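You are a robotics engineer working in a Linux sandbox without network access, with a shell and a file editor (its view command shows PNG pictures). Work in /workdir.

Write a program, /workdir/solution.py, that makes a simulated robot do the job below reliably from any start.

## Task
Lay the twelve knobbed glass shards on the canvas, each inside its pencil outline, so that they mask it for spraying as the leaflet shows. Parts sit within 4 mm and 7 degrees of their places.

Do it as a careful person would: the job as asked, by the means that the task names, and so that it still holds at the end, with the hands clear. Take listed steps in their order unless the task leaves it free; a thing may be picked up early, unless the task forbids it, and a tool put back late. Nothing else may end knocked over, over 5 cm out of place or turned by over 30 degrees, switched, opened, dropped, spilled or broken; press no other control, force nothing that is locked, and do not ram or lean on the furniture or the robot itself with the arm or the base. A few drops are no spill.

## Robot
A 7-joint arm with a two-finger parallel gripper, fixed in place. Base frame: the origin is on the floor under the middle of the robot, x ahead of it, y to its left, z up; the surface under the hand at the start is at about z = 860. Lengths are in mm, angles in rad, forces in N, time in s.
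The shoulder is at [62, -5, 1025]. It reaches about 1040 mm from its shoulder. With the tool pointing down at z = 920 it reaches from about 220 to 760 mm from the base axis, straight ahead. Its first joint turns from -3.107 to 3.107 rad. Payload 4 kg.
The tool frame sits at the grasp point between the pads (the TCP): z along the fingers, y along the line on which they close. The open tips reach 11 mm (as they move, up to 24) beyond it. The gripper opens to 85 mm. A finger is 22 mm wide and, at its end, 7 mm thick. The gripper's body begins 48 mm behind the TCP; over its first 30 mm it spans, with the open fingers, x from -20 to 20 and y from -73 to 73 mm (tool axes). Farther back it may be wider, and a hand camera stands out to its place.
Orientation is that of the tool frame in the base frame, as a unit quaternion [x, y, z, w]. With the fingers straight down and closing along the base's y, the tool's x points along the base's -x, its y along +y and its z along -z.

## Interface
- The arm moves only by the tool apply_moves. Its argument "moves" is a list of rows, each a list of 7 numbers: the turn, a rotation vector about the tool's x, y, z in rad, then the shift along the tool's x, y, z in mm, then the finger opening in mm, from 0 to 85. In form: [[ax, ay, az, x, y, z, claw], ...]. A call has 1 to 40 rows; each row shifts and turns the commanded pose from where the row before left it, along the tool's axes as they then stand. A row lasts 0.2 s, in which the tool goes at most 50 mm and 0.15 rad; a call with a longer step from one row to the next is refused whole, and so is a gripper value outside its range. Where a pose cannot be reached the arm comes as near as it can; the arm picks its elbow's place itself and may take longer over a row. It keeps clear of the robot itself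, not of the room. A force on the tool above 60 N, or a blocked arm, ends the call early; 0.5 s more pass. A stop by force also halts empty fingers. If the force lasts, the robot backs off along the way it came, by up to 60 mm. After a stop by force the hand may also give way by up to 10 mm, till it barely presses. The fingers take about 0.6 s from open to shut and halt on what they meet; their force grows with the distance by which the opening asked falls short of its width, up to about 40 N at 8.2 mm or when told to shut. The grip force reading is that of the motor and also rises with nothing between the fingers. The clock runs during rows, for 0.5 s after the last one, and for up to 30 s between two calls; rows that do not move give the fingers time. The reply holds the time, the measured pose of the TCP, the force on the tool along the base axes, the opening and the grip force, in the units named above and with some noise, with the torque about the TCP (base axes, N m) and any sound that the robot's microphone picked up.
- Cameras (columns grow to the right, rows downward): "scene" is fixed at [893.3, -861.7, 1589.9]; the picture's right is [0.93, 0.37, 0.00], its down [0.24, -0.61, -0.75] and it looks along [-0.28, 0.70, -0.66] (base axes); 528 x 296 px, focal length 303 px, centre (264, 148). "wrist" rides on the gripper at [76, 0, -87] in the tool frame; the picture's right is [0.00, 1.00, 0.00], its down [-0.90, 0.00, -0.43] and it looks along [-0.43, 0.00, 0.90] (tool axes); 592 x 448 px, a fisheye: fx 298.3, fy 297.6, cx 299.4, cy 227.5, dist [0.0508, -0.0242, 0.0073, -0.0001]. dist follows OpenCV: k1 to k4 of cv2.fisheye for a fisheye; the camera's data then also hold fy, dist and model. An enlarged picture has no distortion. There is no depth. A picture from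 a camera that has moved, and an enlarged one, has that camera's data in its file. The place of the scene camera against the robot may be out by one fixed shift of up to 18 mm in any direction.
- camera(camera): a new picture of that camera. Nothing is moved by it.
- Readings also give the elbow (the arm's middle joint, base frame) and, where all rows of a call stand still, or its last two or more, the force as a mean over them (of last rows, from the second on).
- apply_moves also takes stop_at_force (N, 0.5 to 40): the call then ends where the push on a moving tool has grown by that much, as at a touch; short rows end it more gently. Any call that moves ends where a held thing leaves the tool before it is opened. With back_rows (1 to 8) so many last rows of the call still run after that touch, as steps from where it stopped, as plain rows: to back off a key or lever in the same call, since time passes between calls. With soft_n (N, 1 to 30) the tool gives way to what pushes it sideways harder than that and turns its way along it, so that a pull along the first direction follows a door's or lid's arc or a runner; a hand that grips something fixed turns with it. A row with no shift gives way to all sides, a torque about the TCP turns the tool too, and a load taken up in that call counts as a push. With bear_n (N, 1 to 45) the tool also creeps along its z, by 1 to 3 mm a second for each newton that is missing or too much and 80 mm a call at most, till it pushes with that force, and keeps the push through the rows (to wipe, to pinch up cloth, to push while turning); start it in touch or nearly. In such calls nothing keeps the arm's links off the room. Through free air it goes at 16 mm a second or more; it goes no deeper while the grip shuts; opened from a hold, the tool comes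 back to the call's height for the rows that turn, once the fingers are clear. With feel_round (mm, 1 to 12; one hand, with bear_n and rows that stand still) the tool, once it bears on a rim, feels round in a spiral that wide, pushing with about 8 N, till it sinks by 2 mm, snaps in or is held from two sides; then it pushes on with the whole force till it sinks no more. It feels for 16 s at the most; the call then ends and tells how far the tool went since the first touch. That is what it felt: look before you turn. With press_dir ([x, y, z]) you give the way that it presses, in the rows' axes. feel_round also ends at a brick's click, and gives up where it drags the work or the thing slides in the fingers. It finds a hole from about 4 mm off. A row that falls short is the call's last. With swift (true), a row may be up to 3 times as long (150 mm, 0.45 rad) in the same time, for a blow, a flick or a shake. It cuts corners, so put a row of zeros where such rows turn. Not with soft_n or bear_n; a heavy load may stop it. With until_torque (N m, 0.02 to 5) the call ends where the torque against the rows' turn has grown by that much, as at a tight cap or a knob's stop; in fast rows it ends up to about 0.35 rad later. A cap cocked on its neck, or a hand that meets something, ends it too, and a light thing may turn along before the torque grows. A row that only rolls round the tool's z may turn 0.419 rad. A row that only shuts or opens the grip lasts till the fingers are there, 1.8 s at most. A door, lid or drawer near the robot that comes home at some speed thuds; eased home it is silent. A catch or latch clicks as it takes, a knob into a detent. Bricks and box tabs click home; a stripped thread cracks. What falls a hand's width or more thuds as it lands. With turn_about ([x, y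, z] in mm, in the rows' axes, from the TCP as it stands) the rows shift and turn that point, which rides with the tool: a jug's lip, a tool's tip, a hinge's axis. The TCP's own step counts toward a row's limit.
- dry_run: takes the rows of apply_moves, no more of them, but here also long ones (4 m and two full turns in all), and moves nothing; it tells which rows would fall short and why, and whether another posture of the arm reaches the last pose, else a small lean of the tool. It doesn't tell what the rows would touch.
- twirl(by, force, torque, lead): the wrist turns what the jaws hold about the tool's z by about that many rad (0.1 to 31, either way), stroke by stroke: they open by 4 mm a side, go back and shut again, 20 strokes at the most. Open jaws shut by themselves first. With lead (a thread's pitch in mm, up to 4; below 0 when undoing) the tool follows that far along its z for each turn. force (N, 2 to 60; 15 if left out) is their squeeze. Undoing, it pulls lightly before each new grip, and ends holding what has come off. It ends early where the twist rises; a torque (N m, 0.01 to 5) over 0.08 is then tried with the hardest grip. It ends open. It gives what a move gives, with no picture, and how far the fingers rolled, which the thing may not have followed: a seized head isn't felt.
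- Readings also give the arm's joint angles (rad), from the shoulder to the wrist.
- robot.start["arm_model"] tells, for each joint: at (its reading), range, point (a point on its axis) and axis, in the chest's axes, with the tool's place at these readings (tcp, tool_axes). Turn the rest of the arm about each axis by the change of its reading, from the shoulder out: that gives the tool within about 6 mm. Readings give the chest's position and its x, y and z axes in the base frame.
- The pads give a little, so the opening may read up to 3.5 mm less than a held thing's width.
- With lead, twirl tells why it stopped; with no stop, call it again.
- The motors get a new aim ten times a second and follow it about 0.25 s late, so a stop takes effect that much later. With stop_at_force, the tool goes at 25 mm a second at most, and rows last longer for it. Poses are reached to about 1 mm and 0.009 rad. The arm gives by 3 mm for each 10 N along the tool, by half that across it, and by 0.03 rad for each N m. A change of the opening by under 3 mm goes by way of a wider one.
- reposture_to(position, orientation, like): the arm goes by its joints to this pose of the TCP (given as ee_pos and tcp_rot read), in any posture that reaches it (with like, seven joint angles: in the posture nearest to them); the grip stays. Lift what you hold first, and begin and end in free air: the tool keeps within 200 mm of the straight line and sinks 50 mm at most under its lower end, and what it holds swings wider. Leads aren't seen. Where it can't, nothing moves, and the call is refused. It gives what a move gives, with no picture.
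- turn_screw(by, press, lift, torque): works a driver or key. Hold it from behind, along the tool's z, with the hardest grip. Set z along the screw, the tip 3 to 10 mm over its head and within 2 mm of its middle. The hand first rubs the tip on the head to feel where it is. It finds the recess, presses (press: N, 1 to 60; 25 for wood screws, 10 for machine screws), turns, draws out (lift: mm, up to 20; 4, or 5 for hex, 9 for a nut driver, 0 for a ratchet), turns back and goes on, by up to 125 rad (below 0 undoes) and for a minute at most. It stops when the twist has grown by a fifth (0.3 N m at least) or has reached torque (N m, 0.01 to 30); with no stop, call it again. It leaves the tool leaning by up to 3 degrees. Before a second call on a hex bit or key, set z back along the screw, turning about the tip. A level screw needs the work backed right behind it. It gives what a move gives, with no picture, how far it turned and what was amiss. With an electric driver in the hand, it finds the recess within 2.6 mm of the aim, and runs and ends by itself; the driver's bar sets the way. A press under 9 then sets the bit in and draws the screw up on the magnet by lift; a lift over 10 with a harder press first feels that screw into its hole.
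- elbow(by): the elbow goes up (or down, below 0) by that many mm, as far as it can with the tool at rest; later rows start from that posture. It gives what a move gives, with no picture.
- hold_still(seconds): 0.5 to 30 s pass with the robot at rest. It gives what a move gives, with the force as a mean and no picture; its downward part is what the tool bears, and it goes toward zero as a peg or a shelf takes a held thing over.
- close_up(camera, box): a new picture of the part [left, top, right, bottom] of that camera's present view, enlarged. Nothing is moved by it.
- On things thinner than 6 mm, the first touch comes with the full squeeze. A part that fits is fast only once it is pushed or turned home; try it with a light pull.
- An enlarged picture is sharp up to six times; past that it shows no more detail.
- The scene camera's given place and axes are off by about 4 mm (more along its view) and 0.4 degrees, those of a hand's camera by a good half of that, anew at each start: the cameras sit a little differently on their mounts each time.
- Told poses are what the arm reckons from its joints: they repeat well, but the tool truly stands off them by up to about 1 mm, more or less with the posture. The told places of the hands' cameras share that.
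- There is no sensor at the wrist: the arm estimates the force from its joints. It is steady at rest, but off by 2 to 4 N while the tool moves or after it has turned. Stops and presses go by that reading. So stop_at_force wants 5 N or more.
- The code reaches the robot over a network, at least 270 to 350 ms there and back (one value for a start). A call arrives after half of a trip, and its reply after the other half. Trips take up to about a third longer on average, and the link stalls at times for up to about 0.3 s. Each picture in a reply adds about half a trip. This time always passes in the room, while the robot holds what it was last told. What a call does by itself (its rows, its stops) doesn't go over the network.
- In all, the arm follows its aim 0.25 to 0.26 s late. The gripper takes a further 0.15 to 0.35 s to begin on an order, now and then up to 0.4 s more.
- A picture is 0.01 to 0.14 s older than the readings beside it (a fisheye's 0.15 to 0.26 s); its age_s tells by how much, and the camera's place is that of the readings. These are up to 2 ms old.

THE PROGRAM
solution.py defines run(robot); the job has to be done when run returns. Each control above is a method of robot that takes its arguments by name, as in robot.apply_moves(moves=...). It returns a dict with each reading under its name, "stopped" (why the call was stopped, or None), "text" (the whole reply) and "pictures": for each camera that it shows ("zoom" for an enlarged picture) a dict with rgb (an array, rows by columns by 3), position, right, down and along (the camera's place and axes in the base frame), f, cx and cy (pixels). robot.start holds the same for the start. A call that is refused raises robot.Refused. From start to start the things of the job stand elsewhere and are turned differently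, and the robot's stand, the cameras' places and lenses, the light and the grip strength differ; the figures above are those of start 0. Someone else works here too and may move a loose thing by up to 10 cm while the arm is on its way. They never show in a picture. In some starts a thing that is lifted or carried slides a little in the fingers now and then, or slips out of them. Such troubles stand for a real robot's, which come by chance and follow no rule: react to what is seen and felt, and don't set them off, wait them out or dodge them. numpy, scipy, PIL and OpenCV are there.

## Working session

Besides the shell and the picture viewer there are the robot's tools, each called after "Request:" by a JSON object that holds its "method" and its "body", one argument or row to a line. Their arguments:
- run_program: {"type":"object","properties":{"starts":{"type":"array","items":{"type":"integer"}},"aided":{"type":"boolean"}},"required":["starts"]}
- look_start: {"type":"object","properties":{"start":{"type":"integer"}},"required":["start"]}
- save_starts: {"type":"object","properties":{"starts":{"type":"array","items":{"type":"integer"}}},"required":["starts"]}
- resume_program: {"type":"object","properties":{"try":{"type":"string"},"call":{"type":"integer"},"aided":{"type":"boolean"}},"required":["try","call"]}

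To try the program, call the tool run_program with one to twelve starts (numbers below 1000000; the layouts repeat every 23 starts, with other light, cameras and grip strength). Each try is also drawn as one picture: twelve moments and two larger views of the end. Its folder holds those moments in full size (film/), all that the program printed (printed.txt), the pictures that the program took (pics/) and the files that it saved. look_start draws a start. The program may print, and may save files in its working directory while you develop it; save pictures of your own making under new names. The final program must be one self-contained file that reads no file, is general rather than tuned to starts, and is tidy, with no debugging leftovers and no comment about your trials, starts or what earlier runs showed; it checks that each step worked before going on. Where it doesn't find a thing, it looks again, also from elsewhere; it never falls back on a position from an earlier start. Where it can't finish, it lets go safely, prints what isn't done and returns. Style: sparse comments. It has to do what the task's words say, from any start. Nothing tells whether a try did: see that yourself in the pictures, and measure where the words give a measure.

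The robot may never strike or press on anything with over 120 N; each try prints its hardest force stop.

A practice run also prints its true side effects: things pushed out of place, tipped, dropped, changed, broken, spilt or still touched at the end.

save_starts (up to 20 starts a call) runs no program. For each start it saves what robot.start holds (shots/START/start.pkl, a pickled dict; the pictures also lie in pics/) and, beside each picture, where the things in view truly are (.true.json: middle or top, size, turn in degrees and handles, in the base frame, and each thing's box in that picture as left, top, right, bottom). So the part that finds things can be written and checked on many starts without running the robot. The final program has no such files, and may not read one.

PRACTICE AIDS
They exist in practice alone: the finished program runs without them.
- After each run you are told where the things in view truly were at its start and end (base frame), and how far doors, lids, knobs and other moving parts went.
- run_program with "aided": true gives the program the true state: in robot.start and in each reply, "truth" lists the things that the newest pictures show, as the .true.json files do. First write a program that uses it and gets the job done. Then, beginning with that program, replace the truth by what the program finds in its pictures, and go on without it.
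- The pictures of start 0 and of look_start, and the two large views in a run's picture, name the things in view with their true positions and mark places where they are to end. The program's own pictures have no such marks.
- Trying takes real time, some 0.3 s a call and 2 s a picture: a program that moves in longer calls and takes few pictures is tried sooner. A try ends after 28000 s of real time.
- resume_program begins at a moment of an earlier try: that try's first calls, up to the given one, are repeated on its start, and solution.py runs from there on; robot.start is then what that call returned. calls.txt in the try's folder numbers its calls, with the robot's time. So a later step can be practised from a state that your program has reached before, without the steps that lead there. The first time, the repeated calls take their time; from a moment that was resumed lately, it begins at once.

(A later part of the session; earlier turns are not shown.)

```bash
cd /workdir && cat src/d_job.py
```

```text
@dataclass(eq=False)
class Shard:
    kind: int
    pose: np.ndarray
    support: dict
    sure: bool = False

    def overlaps(self, kind, pose):
        flats = [placed(p, SHAPES[k].corners)[:, :2].astype(np.float32)
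                 for k, p in ((kind, pose), (self.kind, self.pose))]
        return cv2.intersectConvexConvex(*flats)[0] > 2


class Hand:
    """Moves the tool and takes pictures."""

    STRIDE = 28.0

    def __init__(self, robot):
        self.robot = robot
        self.reading = robot.start
        self.arm = Arm(robot.start)
        self.room = Room(self.arm)
        self.fisheye = robot.start["pictures"]["wrist"]
        self.mount = np.eye(4)
        self.offset = np.zeros(3)
        self.claw = WIDE
        self.shards = []
        self.held = self.hold = self.source = None

    @property
    def tool(self):
        """The tool's pose, made to agree with the told places of the hand's camera."""
        return frame(self.offset) @ tool_of(self.reading)

    @property
    def gap(self):
        return self.reading["finger_gap"]

    def lying(self, but=None):
        return [shard.pose for shard in self.shards if shard not in (but, self.held)]

    def has_knob(self):
        return 2 * KNOB_R - 5 < self.gap < 2 * KNOB_R + 4

    def send(self, rows, **options):
        """Run rows; tells whether they ran to their end."""
        rows = [[*map(float, row), self.claw] for row in rows]
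        for first in range(0, len(rows), 40):
            if not self.note(self.robot.apply_moves(moves=rows[first:first + 40], **options)):
                return False
        return True

    def note(self, reading):
        self.reading, stopped = reading, reading["stopped"]
        if self.held:
            self.held.pose = self.tool @ self.hold
            if stopped and self.has_knob():
                self.reading = {**self.robot.hold_still(seconds=0.5), "stopped": stopped}
            if not self.has_knob():
                self.held.pose[2, 3] = self.ground(origin(self.held.pose)) + GLASS
                self.held.sure, self.held = False, None
                raise Retry("the shard slipped out of the fingers")
        return not stopped

    def trail(self, stops, stride=STRIDE):
        """Poses, one to a row, of straight and eased legs through the stops."""
        trail = [self.tool]
        for stop in stops:
            a, b = self.room.coordinates(trail[-1]), self.room.coordinates(stop)
            count = steps(a, b, stride, 0.1)
            while True:
                share = np.linspace(0, 1, count + 1)
                share -= 0.35 * np.sin(2 * np.pi * share) / (2 * np.pi)
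                leg = self.room.poses(a + share[:, None] * (b - a))
                if norm(turn_of(inv(leg[:-1]) @ leg[1:]), axis=1).max() < 0.14:
                    break
                count += 1
            trail.extend(leg[1:])
        return np.array(trail[1:])

    def before_sag(self, trail):
        """How many poses can be passed before the elbow needs raising."""
        elbow, wrist, angles = self.arm.follow(self.reading["joint angles"], trail)
        foreseen = self.room.arm_clearance(elbow, wrist, self.arm.slack(angles))
        best = self.room.upright_clearance(trail)
        return np.append(foreseen < np.minimum(best - 2, 28), True).argmax()

    def move(self, stops, stride=STRIDE, **options):
        """Go through the poses, raising the elbow wherever it would come near something."""
        trail, least = self.trail(stops, stride), 0
        while True:
            part, trail = np.split(trail, [max(least, self.before_sag(trail))])
            if len(part):
                poses = np.array([self.tool, *part, part[-1]])
                hops = inv(poses[:-1]) @ poses[1:]
                if not self.send(np.hstack([turn_of(hops), origin(hops)]).round(5), **options):
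                    return False
                distance, angle = apart(self.tool, part[-1])
                if distance > 8 or angle > 0.08:
                    raise Retry("the arm fell short")
            if not len(trail):
                return True
            if not self.note(self.robot.elbow(by=200)):
                return False
            trail, least = np.vstack([self.trail(trail[:1], stride), trail[1:]]), 3

    def set_claw(self, opening):
        if opening != self.claw:
            self.claw = opening
            self.send(np.zeros((2, 6)))

    def lookout(self, bearing, radius=400):
        """A tool pose over all that stands on the table, with the camera facing outwards."""
        turn = frame((*self.room.shoulder[:2], TABLE_Z), Z * bearing)
        return turn @ frame((radius, 0, 330)) @ pointing(0, 0.5)

    def unwind(self):
        """Rise clear of the table and take a posture with every joint near mid-range."""
        rise = max(0, TABLE_Z + 350 - self.tool[2, 3])
        lifts = int(rise / 25) + 1
        if not self.send([(0, 0, 0, *self.tool[2, :3] * rise / lifts)] * lifts):
            raise GiveUp("the arm is blocked")
        bearing = float(self.room.bearing(origin(self.tool)))
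        for radius in (400, 340, 460):
            goal = raised(self.lookout(bearing, radius), 20)
            with suppress(self.robot.Refused):
                if self.note(self.robot.reposture_to(
                        position=origin(goal).tolist(), like=[bearing, 0, 0, 1.5, 0, 1.2, 0],
                        orientation=Rotation.from_rotvec(turn_of(goal)).as_quat().tolist())):
                    return
        raise GiveUp("the arm cannot take its working posture")

    def route(self, goal):
        load = placed(self.hold, SHAPES[self.held.kind].underside) if self.held else None
        stops = self.room.route(self.tool, goal, max(self.gap, self.claw), self.lying(), load)
        if stops is None:
            raise Retry("no free way")
        return stops

    def travel(self, goal):
        stops = self.route(goal)
        if not self.held and self.arm.winds_up(self.reading["joint angles"], self.trail(stops)):
            self.move(self.route(self.lookout(self.room.bearing(origin(self.tool)), 520)))
            self.unwind()
            stops = self.route(goal)
        if not self.move(stops):
            raise Retry(f"stopped on the way ({self.reading['stopped']})")

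    def ground(self, point):
        """About how high a shard rests at this place."""
        on_canvas = (abs(placed(inv(self.room.canvas), point)[:2]) < FRAME).all()
        return self.room.table + (CANVAS_H if on_canvas else BOARD_H - 1)

    def view(self, picture):
        lack = picture["position"] - origin(self.tool @ CAMERA)
        self.offset = np.clip(self.offset + 0.4 * lack, -2, 2)
        return View(picture, self.mount, self.gap)

    def wide_view(self):
        return self.view(self.robot.camera(camera="wrist")["pictures"]["wrist"])

    def zoom(self, point, half):
        """An enlarged picture of `half` mm around the point."""
        local = placed(inv(self.tool @ CAMERA @ self.mount), point)
        size = np.array(self.fisheye["rgb"].shape[1::-1])
        middle = np.clip(project(self.fisheye, local), 0, size)
        reach = 0.92 * self.fisheye["f"] * np.arctan(half / norm(local))
        box = np.clip([middle - reach, middle + reach], 0, size).astype(int).ravel().tolist()
        return self.view(self.robot.close_up(camera="wrist", box=box)["pictures"]["zoom"])

    def facing(self, point, distance, yaws, pitches):
        """Tool poses whose camera sees the point from this far, clear of the fingers."""
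        sight = unit(np.array([0, -0.2, 1.0])) * distance
        tools = pointing(self.room.bearing(point) + np.array(yaws), np.array(pitches))
        return frame(point) @ tools @ frame(-placed(CAMERA, sight))

    def look(self, point, half, distance, unlike=()):
        """Go and take a picture from above, or from another side than the views in `unlike`."""
        room = self.room
        yaws, pitches = grid(span(2.4, 0.3), np.arange(-0.3, 0.95, 0.13)).T
        tools = np.vstack([self.facing(point, distance + more, yaws, pitches) for more in (0, 60)])
        sights = origin(tools @ CAMERA) - point
        cost = room.cost(tools, room.clearance(tools, self.claw, self.lying()) - 10)
        cost += 0.005 * norm(sights, axis=1) + 2 * np.arccos(unit(sights)[:, 2].clip(-1, 1))
        cost += 0.3 * norm(turn_of(inv(self.tool) @ tools), axis=1)
        cost += 3 * (room.to_tall(point + sights[:, None] * grid([0.3, 0.5, 0.7])).min(1) < 15)
        for view in unlike:
            parallax = np.arccos((unit(sights) @ unit(view.eye - point)).clip(-1, 1))
            cost += 8 * np.maximum(0.4 - parallax, 0)
        if not np.isfinite(cost.min()):
            raise Retry("no place to look from")
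        self.travel(tools[cost.argmin()])
        return self.zoom(point, half)


class Job(Hand):
    GRIPS, PITCHES = grips([0, 0.15, 0.3, 0.42, 0.54, 0.62, 0.7, 0.78, 0.86, -0.15, -0.3])
    HOVER = KNOB_H + GLASS + 12
    LIKELY, CERTAIN = 0.3, 0.5
    TRIES = 14

    def do(self):
        self.unwind()
        self.find_station()
        self.survey(0)
        tries, checked, troubled = [0] * len(KINDS), False, False
        while True:
            kind = next((k for k in self.missing() if tries[k] < self.TRIES), None)
            if kind is None and checked:
                break
            try:
                checked = kind is None
                if not checked:
                    tries[kind] += 1
                    if not self.advance(kind, Room.ROOMY if tries[kind] % 3 else Room.TIGHT):
                        tries[kind] += self.TRIES // 4
                if checked or troubled:
                    troubled = False
                    self.inspect()
            except (Retry, self.robot.Refused) as trouble:
                print(f"Trying again: {trouble}.")
                troubled = True
                self.let_go()

    def find_station(self):
        """Find the canvas, the leaflet and the cans from high up."""
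        room = self.room
        self.claw = WIDE
        for radius in (400, 480, 330):
            views = []
            for bearing in (1.05, 0.7, 0.3, -0.75, -0.2):
                with suppress(Retry):
                    self.travel(self.lookout(bearing, radius))
                views.append(self.wide_view())
            middle = np.append(room.shoulder[:2], room.table) + X * 450
            room.leaflet = find_leaflet(views, middle)
            rough = find_frame(views, middle + Z * CANVAS_H)
            if rough is None or room.leaflet is None:
                continue
            room.cans = find_cans(views, middle)
            canvas, support = self.calibrate(rough) if room.canvas is None else self.refit(rough)
            if support > 0.6:
                room.canvas, room.table = canvas, canvas[2, 3] - CANVAS_H
                return
        raise GiveUp("the canvas and its leaflet were not found")

    def calibrate(self, rough):
        """Measure the canvas and the camera's mount together, from several sides."""
        yaws, pitches = (0, 0, 1.5, 1.5, -1.5, -1.5), (0.5, -0.1, -0.1, 0.5, 0.5, -0.1)
        views, seen = [], []
        self.mount[:] = np.eye(4)
        tools = self.facing(origin(rough), 250, yaws, pitches)
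        for tool in tools[self.room.clearance(tools, self.claw, []) > 12]:
            self.travel(tool)
            views.append(self.zoom(origin(rough), 135))
            rough = match_lines(views[-1], rough, 12, (0,) if seen else (0, np.pi))
            seen.append(origin(rough))
        if len(views) < 3:
            return rough, 0
        slopes = np.vstack([np.hstack([np.eye(3), -view.told[:3, :3]]) for view in views])
        step = robust_step(slopes, (seen - origin(rough)).ravel(), 2.0,
                           np.array([0, 0, 0, 0.02, 0.02, 0.02]), np.zeros(6))
        self.mount[:] = frame(step[3:])
        return fit_canvas(views, frame(step[:3]) @ rough, [1.5] * 8, calibrate=True)

    def refit(self, rough):
        """Measure a canvas that has moved, with shards on it or not."""
        if np.cos(yaw_of(rough) - yaw_of(self.room.canvas)) < 0:
            rough = rough @ frame(turn=Z * np.pi)
        return fit_canvas([self.look(origin(rough), 170, 290)], rough, (10, 6, 3, 1.5, 1.5))

    def canvas_stays(self, view, kind):
        """Whether the view shows the outline of this kind where it is expected."""
        canvas, support = fit_canvas([view], self.room.canvas)
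        return support > 0.65 and self.misfit(kind, canvas @ SHAPES[kind].home) < 1.3

    def survey(self, attempt):
        """Look over the table all round the canvas; each attempt looks from elsewhere."""
        self.claw = WIDE
        spots = np.array([(-160, -340, 0), (60, -320, 0), (110, 0, 0), (80, 290, 0),
                          (-20, 450, 0), (-160, 340, 0)]) - Z * CANVAS_H
        for spot in placed(self.room.canvas, spots + circle(3)[attempt % 3] * 90 * (attempt > 0)):
            with suppress(Retry):
                self.take_stock(self.look(spot, 205, 385))

    def knobs_in(self, view, height):
        """Rays to the knobs in a view, less those printed on the leaflet."""
        rays = find_knobs(view, height + GLASS + KNOB_H / 2)
        along = np.arange(0, 500, 5)[:, None]
        return [ray for ray in rays if self.room.to_leaflet(
            view.eye + ray * np.minimum(along, (height + 10 - view.eye[2]) / ray[2])).min() > 0]

    def off_ray(self, shard, view, ray):
        return norm(np.cross(placed(shard.pose, KNOB) - view.eye, ray))

    def take_stock(self, view):
        """Note the shards in a view that are not yet known."""
        for ray in self.knobs_in(view, self.room.table + BOARD_H):
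            if any(self.off_ray(shard, view, ray) < 12 for shard in self.shards):
                continue
            knob = view.eye + ray * (self.room.canvas[2, 3] - view.eye[2]) / ray[2]
            knob += ray * (self.ground(knob) + GLASS + KNOB_H / 2 - knob[2]) / ray[2]
            fits = identify([view], knob, KINDS, stances([0]), RESTING)
            kind = max(fits, key=lambda k: fits[k][1])
            self.shards.append(Shard(kind, fits[kind][0], {k: fit[1] for k, fit in fits.items()}))

    def examine(self, shard):
        """Look closely at a shard; if it is gone, forget it and look around. Gives a view."""
        self.claw = OPEN
        knob = placed(shard.pose, KNOB)
        half = SHAPES[shard.kind].radius + 25
        others = [other for other in self.shards if other is not shard]
        views, sights = [], []
        for _ in range(4):
            view = self.look(knob, half, 190, views)
            if shard.sure and not views and self.confirm(shard, view):
                return view
            views.append(view)
            rays = [ray for ray in self.knobs_in(view, shard.pose[2, 3] - GLASS)
                    if self.off_ray(shard, view, ray) < min(
                        [35] + [self.off_ray(other, view, ray) for other in others])]
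            if rays:
                sights.append((view.eye, min(rays, key=lambda r: self.off_ray(shard, view, r))))
            elif not sights:
                break
            if len(sights) < 2:
                continue
            knob = crossing(sights, knob)
            for tilts in ([0], [0.3, 0.55, 0.8]):
                fits = identify(views, knob, KINDS, stances(tilts), FREE)
                kind = max(fits, key=lambda k: fits[k][1])
                if fits[kind][1] > self.CERTAIN:
                    for other in others:
                        other.sure &= other.kind != kind
                    shard.kind, shard.pose, shard.sure = kind, fits[kind][0], True
                    return view
        if len(sights) > 1:
            pose, support = fit_knob(views, knob)
            if support > self.LIKELY:
                shard.kind, shard.pose, shard.sure = UNKNOWN, pose, True
                return view
        self.shards.remove(shard)
        self.claw = WIDE
        view = self.look(knob, 190, 330)
        self.take_stock(view)
        return view

    def confirm(self, shard, view):
        """Update a known shard from one view, if it still lies about where it was."""
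        pose, support = fit_shard([view], shard.kind, shard.pose, STEADY)
        shard.sure = support > self.LIKELY
        if shard.sure:
            shard.pose = pose
        return shard.sure

    def locate(self, kind):
        """The shard of this kind or an unknown one, freshly seen, or None."""
        surveys = 0
        for _ in range(25):
            options = [s for s in self.shards if s.kind in (kind, UNKNOWN) or not s.sure]
            if options:
                shard = max(options, key=lambda s: (s.kind == kind, s.sure, s.support.get(kind, 0)))
                self.examine(shard)
                if shard in self.shards and shard.kind in (kind, UNKNOWN):
                    return shard
            elif surveys < 3:
                surveys += 1
                self.survey(surveys)
            else:
                break
        return None

    def home(self, kind):
        return self.room.canvas @ SHAPES[kind].home

    def misfit(self, kind, pose, goal=None):
        """How far, seen from above, the worst corner is from its place."""
        goal = self.home(kind) if goal is None else goal
        off = placed(pose, SHAPES[kind].corners) - placed(goal, SHAPES[kind].corners)
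        return norm(off[:, :2], axis=1).max()

    def is_home(self, shard):
        level = tilt_of(shard.pose) < 0.07 and shard.pose[2, 3] < self.home(shard.kind)[2, 3] + 5
        return shard.sure and level and self.misfit(shard.kind, shard.pose) < 2.3

    def missing(self):
        done = {shard.kind for shard in self.shards if self.is_home(shard)}
        return [kind for kind in KINDS if kind not in done]

    def squatters(self, shard):
        """The other shards that lie on this one's outline."""
        return [other for other in self.shards
                if other is not shard and other.overlaps(shard.kind, self.home(shard.kind))]

    def topmost(self, shard):
        """The shard itself, or the one that has to come off it first."""
        covers = [other for other in self.shards if other.pose[2, 3] > shard.pose[2, 3]
                  and other.overlaps(shard.kind, shard.pose)]
        return self.topmost(covers[0]) if covers else shard

    def advance(self, kind, least):
        """Lay this kind's shard, or clear its way. Tells whether anything could be done."""
        wanted = self.locate(kind)
        if wanted is None or self.is_home(wanted):
            return wanted is not None
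        squatters = self.squatters(wanted) if wanted.kind == kind else []
        shard = self.topmost((squatters + [wanted])[0])
        if not shard.sure:
            self.examine(shard)
            return True
        due = shard.kind <= kind and not self.squatters(shard)
        plan = due and self.plan(shard, [self.home(shard.kind)], least, least)
        near = np.sign(placed(inv(self.room.canvas), origin(shard.pose))[1])
        for side in (near, -near):
            plan = plan or self.plan(shard, self.parking(shard, side), Room.TIGHT, least)
        if not plan:
            return False
        grip, goal = plan
        self.pick(shard, grip)
        moved = fit_canvas([self.carry(goal)], self.room.canvas)[1] < self.CERTAIN
        if moved:
            self.let_go()
        else:
            self.put(goal)
        if moved or not self.canvas_stays(self.examine(shard), shard.kind):
            self.find_station()
            self.inspect()
        return True

    def plan(self, shard, goals, room_to_take, room_to_put):
        """The handiest grip and goal for moving the shard, or None."""
        room, others = self.room, self.lying(shard)

        def cost(tools, gap, rise, least):
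            clear = [room.clearance(raised(tools, up), gap, others) for up in (0, rise / 2, rise)]
            return room.cost(tools, np.min(clear, axis=0), least)

        taking = cost(shard.pose @ self.GRIPS, OPEN, self.lift(shard), room_to_take)
        able = np.isfinite(taking)
        if not able.any() or not len(goals):
            return None
        holds, taking = self.GRIPS[able], (taking + 1.5 * abs(self.PITCHES))[able]
        costs = np.array([taking + cost(goal @ holds, LOOSE, self.HOVER, room_to_put)
                          + norm(origin(goal) - origin(shard.pose)) / 400 for goal in goals])
        goal, grip = np.unravel_index(costs.argmin(), costs.shape)
        return (holds[grip], goals[goal]) if np.isfinite(costs.min()) else None

    def parking(self, shard, side):
        """Free places on the board to one side of the canvas, to put the shard down on."""
        room, shape = self.room, SHAPES[shard.kind]
        middle = placed(room.canvas, np.array([0, side * 290, BOARD_H - CANVAS_H]))
        self.claw = WIDE
        view = self.look(middle, 200, 350)
        self.take_stock(view)
        spots = middle + grid(span(150, 10), span(150, 10), [0])
        spins = frame(turn=np.outer(np.arange(12) * np.pi / 6, Z))
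        goals = (frame(spots)[:, None] @ spins).reshape(-1, 4, 4)
        under = placed(goals, np.vstack([shape.underside + Z * GLASS,
                                         (shape.points + 7 * shape.normals)[::2]]))
        dark = view.sample(view.grey, under) < 0.55 * np.percentile(view.grey, 90)
        busy = np.maximum(view.sample(view.green, under), view.sample(view.wood, under)) > 0.6
        free = view.sees(under).all(1) & ~busy.any(1) & (dark.mean(1) > 0.93)
        goals = raised(goals[free], GLASS)
        reach = norm(origin(goals)[:, :2] - room.shoulder[:2], axis=1)
        order = np.argsort(np.maximum(reach, 600) + room.random.uniform(0, 30, len(goals)))
        return goals[order[:40]]

    def lift(self, shard):
        """How far to lift a shard so that it passes over the knobs around it."""
        lowest = placed(shard.pose, SHAPES[shard.kind].underside)[:, 2].min()
        return max(self.ground(origin(shard.pose)) + self.HOVER - lowest, 20)

    def pick(self, shard, grip):
        self.claw = OPEN
        self.travel(shard.pose @ raised(grip, 30))
        view = self.zoom(origin(shard.pose), SHAPES[shard.kind].radius + 15)
        if not self.confirm(shard, view):
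            raise Retry("the shard is not where it was")
        shard.sure = False
        if not self.move([shard.pose @ raised(grip, 20), shard.pose @ grip], 5, stop_at_force=10):
            raise Retry("the fingers met something")
        self.set_claw(SHUT)
        if not self.has_knob():
            raise Retry("the fingers missed the knob")
        self.held, self.hold, self.source = shard, inv(self.tool) @ shard.pose, shard.pose
        self.hold[1, 3] = 0
        shard.sure = True
        if not self.move([raised(self.tool, self.lift(shard))], 12):
            raise Retry("stopped while lifting")

    def sight_held(self):
        """See how the shard sits in the fingers."""
        shard = self.held
        view = self.zoom(origin(shard.pose), SHAPES[shard.kind].radius + 15)
        if shard.kind != UNKNOWN:
            shard.pose = fit_held(view, shard.kind, self.tool @ self.hold, self.tool[:3, 1])
            self.hold = inv(self.tool) @ shard.pose
        return view

    def carry(self, goal):
        """Bring the held shard over its goal. Gives a view of it."""
        self.travel(raised(goal, self.HOVER) @ inv(self.hold))
        return self.sight_held()

    def lower(self, goal, heights, stride):
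        """Lower the held shard to these heights over its goal; a touch ends the move."""
        tools = np.array([raised(goal, height) @ inv(self.hold) for height in heights])
        if self.room.upright_clearance(tools).min() < 0:
            raise Retry("the shard has turned too far in the fingers")
        self.move(tools, stride, stop_at_force=8)
        self.sight_held()

    def put(self, goal):
        shard = self.held
        self.lower(goal, (self.HOVER - 3, GLASS + 3), 8)
        for attempt in range(3):
            self.lower(goal, (GLASS + 2, -0.7), 2)
            if attempt == 2 or self.misfit(shard.kind, shard.pose, goal) < 1.3:
                break
            self.move([raised(self.tool, GLASS + 2)])
        lack = inv(goal) @ shard.pose
        shard.pose = goal @ frame(origin(lack) * (1, 1, 0), Z * yaw_of(lack))
        shard.sure = lack[2, 3] < 2.5 and shard.kind != UNKNOWN
        self.release()

    def release(self):
        self.held = None
        if self.claw < LOOSE:
            self.set_claw(LOOSE)
        self.move([raised(self.tool, 30)], 10)

    def let_go(self):
        """Put what is held back, or else straight down, and draw the open hand up."""
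        troubles = Retry, self.robot.Refused
        with suppress(*troubles):
            if self.held:
                self.carry(self.source)
                self.put(self.source)
                return
        with suppress(*troubles):
            if self.held:
                self.held.sure = False
                self.move([raised(self.tool, self.room.table - self.held.pose[2, 3])], 5,
                          stop_at_force=8)
        with suppress(*troubles):
            self.release()

    def inspect(self):
        """Check the canvas and every shard on it once more."""
        self.claw = WIDE
        for side, corner in ((-1, 6), (1, 8)):
            view = self.look(placed(self.room.canvas, Y * side * 55), 115, 260)
            if not self.canvas_stays(view, corner):
                self.find_station()
            for shard in self.shards:
                x, y, _ = placed(inv(self.room.canvas), origin(shard.pose))
                if shard.sure and abs(x) < FRAME[0] and 0 < y * side < FRAME[1]:
                    pose, support = fit_shard([view], shard.kind, shard.pose, STEADY)
                    moved = self.misfit(shard.kind, pose, shard.pose) > 1.5
                    shard.sure = support > self.LIKELY and not moved


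def crossing(sights, near):
    """The point closest to all lines of sight."""
    across = [np.eye(3) - np.outer(ray, ray) for _, ray in sights]
    pull = sum(plane @ eye for plane, (eye, _) in zip(across, sights))
    return np.linalg.solve(sum(across) + 0.002 * np.eye(3), pull + 0.002 * near)


def run(robot):
    job = Job(robot)
    try:
        job.do()
    except (GiveUp, Retry, robot.Refused) as trouble:
        print(f"Stopping: {trouble}.")
        job.let_go()
    missing = job.missing()
    if missing:
        print("Not laid (numbered in the leaflet's order):", [kind + 1 for kind in missing])
    else:
        print("All twelve shards lie inside their outlines.")
```

```bash
cd /workdir && cat src/c_plan.py; cat src/x_paths.py; cat src/dev.py; cat build.sh brief.sh seg.sh
```

```text
def hand_balls(gap):
    """The hand as balls (x, y, z, radius) in the tool's frame."""
    tip, inner = tip_reach(gap), gap / 2
    finger = np.vstack([grid([-7.5, 0, 7.5], [inner + 4], [tip - 4, tip - 12, tip - 20], [4.5]),
                        grid([-3, 3], [inner + 8], [tip - 15], [6]),
                        grid([-3, 3], [inner + 9], [tip - 30], [9]),
                        grid([-8, 8], [inner + 12], [tip - 50], [14]),
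                        [(0, inner + 32, tip - 60, 17), (0, 50, -68, 25), (55, 25, -160, 30)]])
    body = [(0, 0, -78, 38), (0, 0, -115, 43), (76, 0, -100, 27), (50, 0, -125, 28)]
    wrist = grid([0], [0], [-160, -200, -240, -280, -315], [49])
    return np.vstack([finger, finger * (1, -1, 1, 1), body, wrist])


def pointing(yaw, pitch):
    """The tool pointing down, its x along `yaw`, then pitched so that the camera rises."""
    return frame(turn=np.multiply.outer(yaw, Z)) @ DOWN @ frame(turn=np.multiply.outer(pitch, Y))


def grips(pitches):
    """Tool poses in a shard's frame that pinch its knob with the tips just off the glass."""
    yaw, pitch = grid(np.arange(36) * np.pi / 18, pitches).T
    crossing = 15.0
    tip_height = 2.5 + 11 * abs(np.sin(pitch))
    back = tip_reach(2 * KNOB_R) - (crossing - tip_height) / np.cos(pitch)
    return frame(Z * crossing) @ pointing(yaw, pitch) @ frame(-np.outer(back, Z)), pitch


def outside(*excesses):
    """Signed distance to a solid, from the distances beyond its bounds along each axis."""
    excesses = np.array(np.broadcast_arrays(*excesses))
    return norm(np.maximum(excesses, 0), axis=0) + np.minimum(excesses.max(0), 0)


class Arm:
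    """Foresees the arm's posture: left to itself, it turns its joints as little as it can."""

    def __init__(self, start):
        model, chest = start["arm_model"], start["chest position"]
        self.rest, self.ranges = np.array(model["at"]), np.array(model["range"])
        self.joints, self.axes = np.add(model["point"], chest), unit(np.array(model["axis"]))
        self.tool = frame(np.add(model["tcp"], chest), turn_of(tool_of(start)))

    def forward(self, angles):
        links = frame(self.joints, self.axes * (angles - self.rest)[:, None]) @ frame(-self.joints)
        chain = np.array(list(accumulate(links, np.matmul)))
        return (chain[-1] @ self.tool, placed(chain, self.joints[:, None])[:, 0],
                turned(chain, self.axes[:, None])[:, 0])

    def follow(self, angles, tools):
        """Elbow, wrist and joint angles at each pose of a trail."""
        angles, postures = np.array(angles), []
        tool, joints, axes = self.forward(angles)
        for goal in tools:
            for _ in range(2):
                slopes = np.hstack([np.cross(axes, origin(tool) - joints), axes]).T
                lack = np.r_[origin(goal) - origin(tool), turn_of(goal @ inv(tool))]
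                angles = angles + np.clip(np.linalg.pinv(slopes) @ lack, -0.4, 0.4)
                tool, joints, axes = self.forward(angles)
            postures.append((joints[3], joints[5], angles))
        return map(np.array, zip(*postures))

    def slack(self, angles):
        """The room to the joints' ends, scaled to compare with clearances."""
        return 150 * ((self.ranges - angles[..., None]) * (-1, 1)).min((1, 2))

    def winds_up(self, angles, tools):
        """Whether the trail would twist the upper arm round or lean it far back."""
        _, _, angles = self.follow(angles, tools)
        return abs(angles[:, 2]).max() > 1.3 or angles[:, 1].min() < -0.5


class Room:
    """What the arm can reach and what it must keep off."""

    TIGHT, ROOMY, AMPLE = 4.0, 16.0, 22.0

    def __init__(self, arm):
        self.shoulder = np.append(arm.joints[0, :2], arm.joints[1, 2])
        chain = np.vstack([arm.joints[1::2], origin(arm.tool)])
        self.upper, self.fore, self.hand = norm(np.diff(chain, axis=0), axis=1)
        self.table = TABLE_Z
        self.canvas = self.leaflet = None
        self.cans = []
        self.random = np.random.default_rng(0)

    def bearing(self, points):
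        return np.arctan2(points[..., 1] - self.shoulder[1], points[..., 0] - self.shoulder[0])

    def posture(self, tools):
        """Elbow (at its highest), wrist, slack to the joints' ends and wrist roll."""
        wrist = origin(tools) - tools[:, :3, 2] * self.hand
        stretch = norm(wrist - self.shoulder, axis=1)
        way = unit(wrist - self.shoulder)
        ahead = (self.upper ** 2 - self.fore ** 2 + stretch ** 2) / (2 * stretch)
        rise = np.sqrt(np.maximum(self.upper ** 2 - ahead ** 2, 0))
        elbow = self.shoulder + way * ahead[:, None] + unit(Z - way * way[:, 2:]) * rise[:, None]
        forearm = unit(wrist - elbow)
        hinge = unit(np.cross(forearm, tools[:, :3, 2]))
        bend = np.arccos(np.clip(dot(forearm, tools[:, :3, 2]), -1, 1))
        roll = np.arctan2(dot(hinge, tools[:, :3, 0]), -dot(hinge, tools[:, :3, 1]))
        slack = np.min([2 * (self.upper + self.fore - 6 - stretch), stretch - 280,
                        250 * (2.02 - bend), 150 * (bend - 0.2), 100 * (2.85 - abs(roll)),
                        60 * dot(hinge, unit(np.cross(Z, way)))], axis=0)
        return elbow, wrist, slack, roll

    def to_leaflet(self, points):
        x, y, z = np.moveaxis(placed(inv(self.leaflet), points), -1, 0)
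        side = np.stack([x, z], -1)
        corners = np.array([(0, 0), LEAFLET_TOP, (-LEAFLET_DEEP, 0)])
        near, within = np.inf, True
        for a, b in zip(corners, corners[1:]):
            share = np.clip((side - a) @ (b - a) / dot(b - a, b - a), 0, 1)
            near = np.minimum(near, norm(side - a - share[..., None] * (b - a), axis=-1))
            within &= (side - a) @ (b[1] - a[1], a[0] - b[0]) < 0
        return outside(np.where(within, -near, near), abs(y) - LEAFLET_HALF)

    def to_tall(self, points):
        distance = np.full(points.shape[:-1], np.inf)
        if self.leaflet is not None:
            distance = self.to_leaflet(points)
        for foot in self.cans:
            off = points - foot
            can = outside(norm(off[..., :2], axis=-1) - CAN_R - 3, off[..., 2] - CAN_H)
            distance = np.minimum(distance, can)
        return distance

    def to_low(self, points, shards):
        distance = points[..., 2] - self.table
        if self.canvas is not None:
            x, y, z = np.moveaxis(placed(inv(self.canvas), points), -1, 0)
            distance = np.minimum(distance, outside(abs(x) - FRAME[0], abs(y) - FRAME[1], z))
        low = points[..., 2] < self.table + 120
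        for pose in shards:
            x, y, z = placed(inv(pose), points[low]).T
            knob = outside(np.hypot(x, y) - KNOB_R, abs(z - KNOB_H / 2) - KNOB_H / 2)
            distance[low] = np.minimum(distance[low], knob)
        return distance

    def arm_clearance(self, elbow, wrist, slack):
        shares = np.linspace(0.2, 1, 25)[:, None]
        arm = np.hstack([self.shoulder + (elbow - self.shoulder)[:, None] * shares,
                         elbow[:, None] + (wrist - elbow)[:, None] * shares[::3]])
        return np.minimum(slack, self.to_tall(arm).min(1) - 47)

    def upright_clearance(self, tools):
        """The arm's room with its elbow raised, which may leave it a little to either side."""
        elbow, wrist, slack, _ = self.posture(tools)
        sway = unit(np.cross(Z, wrist - self.shoulder)) * 45
        return np.minimum(self.arm_clearance(elbow + sway, wrist, slack),
                          self.arm_clearance(elbow - sway, wrist, slack))

    def clearance(self, tools, gap, shards, load=None):
        """The least room at each tool pose; a mm beside low things counts as four."""
        balls = hand_balls(gap)
        if load is not None:
            balls = np.vstack([balls, np.c_[load, np.zeros(len(load))]])
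        hand, radii = placed(tools, balls[:, :3]), balls[:, 3]
        return np.min([self.upright_clearance(tools),
                       (self.to_tall(hand) - radii).min(1),
                       4 * (self.to_low(hand, shards) - radii).min(1)], axis=0)

    def cost(self, tools, clearance, least=TIGHT):
        """How awkward each tool pose is; infinite where there is no room."""
        squeeze = 1 - ramp(clearance, self.TIGHT, self.AMPLE)
        roll = self.posture(tools)[3]
        return np.where(clearance < least, np.inf, 3 * squeeze ** 2 + 0.1 * roll ** 2)

    def coordinates(self, tool):
        """A tool pose as place, lean, and yaw from its bearing: these blend without a wrap."""
        axis = np.cross(-Z, tool[:3, 2])
        lean = unit(axis) * np.arctan2(norm(axis), -tool[2, 2])
        yaw = yaw_of(frame(turn=-Z * self.bearing(origin(tool))) @ frame(turn=-lean) @ tool)
        return np.r_[origin(tool), lean, yaw]

    def poses(self, coordinates):
        yaw = coordinates[:, 6] + self.bearing(coordinates)
        return frame(coordinates[:, :3], coordinates[:, 3:6]) @ pointing(yaw, 0 * yaw)

    def detours(self, a, b):
        up, out = np.eye(7)[2], np.eye(7)[0]
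        yield []
        for lift, swing in product((0, 30, 70, 130, 220), (0, 1, 2)):
            top = max(a[2], b[2]) + lift
            over = [end + up * (top - end[2]) for end in (a, b)]
            front = max(a[0], b[0], self.shoulder[0] + 400 + 60 * swing)
            around = [end + out * (front - end[0]) for end in over] if swing else []
            yield over[:1] + around + over[1:]
        for _ in range(150):
            ends = [a + up * self.random.uniform(0, 60), b + up * self.random.uniform(0, 60)]
            middle = a + (b - a) * self.random.random(7) + up * self.random.uniform(0, 200)
            yield [ends[0], middle + self.random.normal(0, (90, 90, 0, 0.2, 0.2, 0, 0.5)), ends[1]]

    def route(self, start, goal, gap, shards, load=None):
        """Way points from `start` to `goal` with room all along, or None."""
        ends = self.clearance(np.array([start, goal]), gap, shards, load).min()
        a, b = self.coordinates(start), self.coordinates(goal)
        best, most = None, min(self.TIGHT, ends) - 2
        for detour in self.detours(a, b):
            stops = np.array([a, *detour, b])
            trail = np.vstack([np.linspace(p, q, steps(p, q, 7, 0.07) + 1)
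                               for p, q in zip(stops, stops[1:])])
            room = self.clearance(self.poses(trail), gap, shards, load).min()
            if room > most:
                best, most = stops[1:], room
            if room >= min(self.AMPLE, ends) - 2:
                break
        return None if best is None else self.poses(best)


def steps(a, b, length, angle):
    turn = norm(b[3:6] - a[3:6]) + abs(b[6] - a[6])
    return int(max(norm(b[:3] - a[:3]) / length, turn / angle)) + 1


def hook(say):
    """Exercise seldom-used code paths: re-finding the station, re-posturing, an unknown shard."""
    G = globals(); seen = set()
    advance, identify_ = Job.advance, G['identify']
    blind = [False]
    def poor(views, *a):
        fits = identify_(views, *a)
        return {k: (p, 0.1) for k, (p, s) in fits.items()} if blind[0] and len(views) > 1 else fits
    G['identify'] = poor
    pick = Job.pick
    def p(self, *a):
        blind[0] = False
        return pick(self, *a)
    Job.pick = p
    def g(self, kind, least):
        if kind not in seen:
            seen.add(kind)
            if kind in (5, 11): self.find_station(); self.inspect()
            if kind in (2, 8):
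                self.move(self.route(self.lookout(self.room.bearing(origin(self.tool)), 520))); self.unwind()
            if kind == 10:
                s = next(s for s in self.shards if s.kind == 7 and s.sure); s.sure = False; blind[0] = True
                return True
        return advance(self, kind, least)
    Job.advance = g


# ---- development wrapper ----
_run = run


def run(robot):
    import pickle, sys, traceback, time
    np.set_printoptions(precision=1, suppress=True, linewidth=200)
    out = open('dev.txt', 'w'); log = []; G = globals(); state = {'n': 0, 'pic': 0, 'job': None}
    def say(*a): print('[%d]' % state['n'], *a, file=out, flush=True)
    class Spy:
        Refused = robot.Refused
        start = robot.start
        def __getattr__(self, name):
            def call(**kw):
                r = getattr(robot, name)(**kw); state['n'] += 1
                e = {k: v for k, v in r.items() if k != 'pictures'}
                e['pictures'] = {c: {k: v for k, v in p.items() if k != 'rgb'} for c, p in r['pictures'].items()}
                for c, p in r['pictures'].items():
                    p['id'] = e['pictures'][c]['id'] = state['pic']; state['pic'] += 1
                log.append((name, kw, e))
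                if 'ee_pos' in r:
                    extra = [(k, r[k]) for k in r if 'reach' in k or 'sound' in k or 'hear' in k]
                    job = state['job']; room = ''
                    if job and job.room.leaflet is not None:
                        R = job.room; room = 'arm %.0f dz %.0f' % (R.to_leaflet(np.linspace(R.shoulder, r['elbow'], 40)).min() - 48, r['elbow'][2] - R.posture(frame(r['ee_pos'], Rotation.from_quat(r['tcp_rot']).as_rotvec())[None])[0][0, 2])
                    say('  ', name, len(kw.get('moves', [])), 't', r['time'], r['ee_pos'], 'F', r['force'], 'gap', r['finger_gap'], room, 'j', np.round(r['joint angles'], 2).tolist(), ('STOP ' + str(r['stopped'])) if r['stopped'] else '', extra or '')
                return r
            return call
    def P(p): return '%s tilt %.1f yaw %.1f' % (origin(p), np.degrees(tilt_of(p)), np.degrees(yaw_of(p)))
    depth = [0]; fits = []
    def wrap(name, show):
        f = G[name]
        def g(*a, **k):
            depth[0] += 1; t = time.process_time()
            try: r = f(*a, **k)
            finally: depth[0] -= 1
            if not depth[0]:
                vs = a[0] if isinstance(a[0], list) else [a[0]]
                ids = [v.lens.get('id') for v in vs]
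                say(name, 'pics', ids, show(a, r), '%.1fs' % (time.process_time() - t))
                fits.append((name, ids, [x for x in a[1:] if getattr(x, 'size', 0) < 2000], r))
            return r
        G[name] = g
    wrap('fit_shard', lambda a, r: 'kind %d %s s=%.2f moved %.1f' % (a[1], P(r[0]), r[1], apart(a[2], r[0])[0]))
    wrap('fit_held', lambda a, r: 'kind %d %s moved %.1f %.1f' % (a[1], P(r), apart(a[2], r)[0], np.degrees(apart(a[2], r)[1])))
    wrap('fit_knob', lambda a, r: '%s s=%.2f' % (P(r[0]), r[1]))
    wrap('identify', lambda a, r: [(k, round(float(r[k][1]), 2), P(r[k][0]) if not i else '') for i, k in enumerate(sorted(r, key=lambda k: -r[k][1])[:2])])
    wrap('fit_canvas', lambda a, r: '%s s=%.2f mount %s %s' % (P(r[0]), r[1], origin(a[0][0].mount), turn_of(a[0][0].mount) * 1000))
    for n in ('find_frame', 'find_leaflet', 'match_lines'): wrap(n, lambda a, r: r if r is None else P(r))
    wrap('find_cans', lambda a, r: np.array(r).tolist())
    def wrapm(name):
        f = getattr(Job, name)
        def g(self, *a, **k):
            state['job'] = self
            say('>', name, *[('kind %d %s' % (x.kind, P(x.pose)) if isinstance(x, Shard) else x) for x in a if isinstance(x, (Shard, int))])
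            try: r = f(self, *a, **k)
            except Retry as e: say('RETRY', name, e); raise
            if name == 'plan': say('plan ->', None if r is None else 'pitch %.2f goal %s' % (np.pi - tilt_of(r[0]), P(r[1])))
            return r
        setattr(Job, name, g)
    for n in ('do', 'unwind', 'survey', 'examine', 'advance', 'find_station', 'plan', 'parking', 'pick', 'put', 'let_go', 'inspect'): wrapm(n)
    if 'hook' in G: G['hook'](say)
    try:
        _run(Spy())
    except Exception:
        traceback.print_exc(file=out); print(traceback.format_exc()[-600:])
    job = state['job']
    try:
        m = {s.kind: np.round(job.misfit(s.kind, s.pose), 1).tolist() for s in job.shards}
        say('END', sorted(m.items()))
    except Exception: pass
    job and pickle.dump({'log': log, 'fits': fits, 'mount': job.mount, 'canvas': job.room.canvas, 'leaflet': job.room.leaflet, 'start': robot.start}, open('log.pkl', 'wb'))
    out.close()
#!/bin/bash
cd /workdir
{ cat src/a_model.py; echo; echo; cat src/b_vision.py; echo; echo; cat src/c_plan.py; echo; echo; cat src/d_job.py; } > core.py
cp core.py solution.py
if [ "$1" != final ]; then cat src/dev.py $2 >> solution.py; fi
python3 -c "import solution"
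#!/bin/bash
# short story of a run
for d in "$@"; do echo "== $d"; grep -E "RETRY|STOP|> (unwind|find_station|survey|parking|inspect|let_go|pick)|END|Error|reach|sound|hear" $d/dev.txt | sed -E 's/> pick kind ([0-9]+).*/p\1/; s/apply_moves.*STOP stopped in (.{30}).*/STOP \1/; s/ +elbow.*out of reach.*/e/; s/apply_moves.*\[\(/(/; s/> //; s/\] +/]/' | cut -c1-170 | tr '\n' ' '; echo; echo -n "least arm: "; grep -oE "arm -?[0-9]+" $d/dev.txt | cut -d' ' -f2 | sort -n | head -1; done
#!/bin/bash
awk -v a=$2 -v b=$3 '{n=substr($1,2)+0} n>=a&&n<=b' runs/$1*/dev.txt | sed -E 's/ +apply_moves/ mv/; s/ t [0-9.]+//; s/STOP stopped in (row [0-9]+).*/STOP \1/; s/ [0-9.]+s$//; s/ mount.*//; s/\[\(.out of reach[^,]*,[^,]*,/OOR/' | if [ -z "$4" ]; then sed -E 's/ arm .* j \[[^]]*\]//'; else cat; fi | cut -c1-190
```

```bash
cd /workdir && ./seg.sh 011_start4004 283 345
```

```text
[283] identify pics [103, 104, 105] [(7, 0.71, '[572.6 -94.3 895.4] tilt 0.3 yaw -0.2'), (2, 0.38, '')]
[283] identify pics [103, 104, 105] [(9, 0.46, '[574.1 -92.7 896.7] tilt 7.6 yaw 46.6'), (5, 0.37, '')]
[284] mv 18 [570.7, -83.6, 1009.3] F [-1.3, 1.2, 0.3] gap 29.9  
[285] identify pics [103, 104, 105, 106] [(7, 0.72, '[572.5 -94.4 895.2] tilt 0.5 yaw -0.2'), (9, 0.39, '')]
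[285] identify pics [103, 104, 105, 106] [(7, 0.72, '[572.5 -94.4 895.2] tilt 0.6 yaw -0.2'), (9, 0.41, '')]
[285] fit_knob pics [103, 104, 105, 106] [572.5 -94.4 896.7] tilt 0.5 yaw 16.9 s=0.73
[285] > parking kind 12 [572.5 -94.4 896.7] tilt 0.5 yaw 16.9
[286] mv 12 [527.6, 184.8, 1116.2] F [-2.3, 0.3, -1.2] gap 84.7  
[287] > plan kind 12 [572.5 -94.4 896.7] tilt 0.5 yaw 16.9
[287] plan -> pitch 0.00 goal [524.5 110.4 870.3] tilt 0.0 yaw 60.0
[287] > pick kind 12 [572.5 -94.4 896.7] tilt 0.5 yaw 16.9
[288] mv 13 [572.9, -95.3, 952.8] F [-1.7, -0.4, 1.0] gap 30.4  
[289] fit_shard pics [108] kind 12 [572.4 -94.5 896.7] tilt 0.5 yaw 17.7 s=0.73 moved 0.1
[290] mv 7 [573.5, -95.2, 922.5] F [0.5, -0.1, -1.3] gap 30.4  
[291] mv 2 [573.6, -95.3, 923.0] F [0.5, 0.1, -0.7] gap 16.5  
[292] mv 5 [573.6, -95.7, 959.2] F [0.7, 1.6, -2.1] gap 16.5  
[293] mv 11 [524.9, 109.9, 932.3] F [0.1, 0.6, -1.7] gap 16.5  
[294] fit_canvas pics [109] [ 564.8 -129.6  892.3] tilt 0.0 yaw 0.1 s=1.00
[294] > put
[295] mv 6 [525.9, 109.1, 903.8] F [-0.6, 0.0, 1.4] gap 16.5  
[297] mv 6 [525.3, 110.3, 895.5] F [-0.1, 0.3, 0.1] gap 16.5  
[299] mv 2 [525.3, 110.3, 895.6] F [0.0, 0.1, 0.3] gap 22.9  
[300] mv 5 [525.5, 111.0, 925.5] F [0.3, 0.7, -1.7] gap 22.9  
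[300] > examine kind 12 [524.5 111.  870.3] tilt 0.0 yaw 60.0
[301] mv 5 [477.1, 97.4, 968.2] F [0.7, -0.2, -1.6] gap 29.9  
[303] mv 7 [480.2, 100.3, 1109.1] F [0.7, 0.6, -1.7] gap 85.1  
[304] identify pics [113] [(7, 0.84, '[524.1 110.6 870.1] tilt 0.4 yaw 45.4'), (9, 0.5, '')]
[304] identify pics [113] [(11, 0.13, '[502.5   6.1 896.4] tilt 4.7 yaw -37.9'), (10, 0.12, '')]
[304] fit_canvas pics [113] [ 564.9 -128.6  892.3] tilt 0.0 yaw 0.1 s=0.99
[304] > advance 7
[304] > examine kind 7 [524.1 110.6 870.1] tilt 0.4 yaw 45.4
[305] mv 7 [476.9, 98.7, 967.9] F [1.3, 0.3, -1.3] gap 29.9  
[307] mv 7 [479.6, 98.6, 1108.8] F [0.9, -1.2, -2.1] gap 84.7  
[308] identify pics [115] [(7, 0.84, '[524.  110.3 870.3] tilt 0.3 yaw 45.5'), (9, 0.51, '')]
[308] > examine kind 7 [524.  110.3 870.3] tilt 0.3 yaw 45.5
[309] mv 7 [476.4, 97.7, 968.4] F [1.5, 0.1, -0.6] gap 29.9  
[311] mv 7 [480.4, 99.8, 1108.4] F [0.0, -0.1, -1.3] gap 85.1  
[312] identify pics [117] [(7, 0.84, '[524.1 110.5 870.2] tilt 0.4 yaw 45.4'), (9, 0.5, '')]
[312] > examine kind 7 [524.1 110.5 870.2] tilt 0.4 yaw 45.4
[313] mv 6 [476.0, 97.8, 968.7] F [2.4, 0.2, 0.3] gap 29.9  
[315] mv 6 [480.8, 99.7, 1109.1] F [0.4, -0.2, -1.3] gap 85.1  
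[316] identify pics [119] [(7, 0.85, '[523.9 110.6 870.1] tilt 0.4 yaw 45.5'), (9, 0.49, '')]
[316] > examine kind 7 [523.9 110.6 870.1] tilt 0.4 yaw 45.5
[317] mv 7 [475.6, 98.1, 968.0] F [1.1, 0.2, -1.3] gap 30.4  
[319] mv 7 [479.8, 99.2, 1108.3] F [1.1, 0.0, -1.0] gap 85.1  
[320] identify pics [121] [(7, 0.83, '[524.1 110.5 870.4] tilt 0.2 yaw 45.5'), (9, 0.5, '')]
[320] > examine kind 7 [524.1 110.5 870.4] tilt 0.2 yaw 45.5
[321] mv 6 [476.6, 98.1, 968.5] F [0.9, -0.7, -1.1] gap 30.4  
[323] mv 7 [480.5, 99.9, 1109.3] F [1.2, 0.5, -1.2] gap 85.1  
[324] identify pics [123] [(7, 0.84, '[523.9 110.7 870.4] tilt 0.3 yaw 45.5'), (9, 0.49, '')]
[324] > examine kind 7 [523.9 110.7 870.4] tilt 0.3 yaw 45.5
[325] mv 7 [476.3, 98.5, 968.3] F [1.9, -0.1, -1.4] gap 29.7  
[327] mv 7 [479.7, 98.2, 1109.2] F [0.4, 0.8, -1.9] gap 85.1  
[328] identify pics [125] [(7, 0.85, '[524.1 110.4 870.4] tilt 0.3 yaw 45.5'), (9, 0.48, '')]
[328] > examine kind 7 [524.1 110.4 870.4] tilt 0.3 yaw 45.5
[329] mv 7 [475.9, 98.1, 968.3] F [0.4, 0.0, -1.3] gap 29.9  
[331] mv 7 [480.2, 100.0, 1108.3] F [1.1, -0.1, -2.1] gap 85.1  
[332] identify pics [127] [(7, 0.83, '[524.1 110.5 870.4] tilt 0.3 yaw 45.4'), (9, 0.51, '')]
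[332] > examine kind 7 [524.1 110.5 870.4] tilt 0.3 yaw 45.4
[333] mv 6 [476.0, 97.5, 968.2] F [0.3, 1.4, -0.3] gap 29.9  
[335] mv 7 [480.3, 99.8, 1109.0] F [-0.2, 1.1, -2.1] gap 85.1  
[336] identify pics [129] [(7, 0.84, '[524.  110.6 870.4] tilt 0.4 yaw 45.4'), (9, 0.51, '')]
[336] > examine kind 7 [524.  110.6 870.4] tilt 0.4 yaw 45.4
[337] mv 7 [476.3, 97.6, 967.8] F [0.3, -0.3, -0.8] gap 29.9  
[339] mv 7 [479.8, 100.1, 1109.7] F [1.4, 0.0, -1.0] gap 85.1  
[340] identify pics [131] [(7, 0.84, '[524.1 110.6 870.4] tilt 0.2 yaw 45.4'), (9, 0.5, '')]
[340] > examine kind 7 [524.1 110.6 870.4] tilt 0.2 yaw 45.4
[341] mv 7 [476.5, 98.1, 967.5] F [0.3, -0.4, -1.3] gap 29.7  
[343] mv 7 [479.9, 99.0, 1109.4] F [-0.1, 0.0, -1.1] gap 85.1  
[344] identify pics [133] [(7, 0.85, '[524.1 110.4 870.4] tilt 0.2 yaw 45.4'), (9, 0.5, '')]
[344] > examine kind 7 [524.1 110.4 870.4] tilt 0.2 yaw 45.4
[345] mv 7 [476.9, 98.2, 967.9] F [1.2, 0.4, -0.5] gap 29.7  
```

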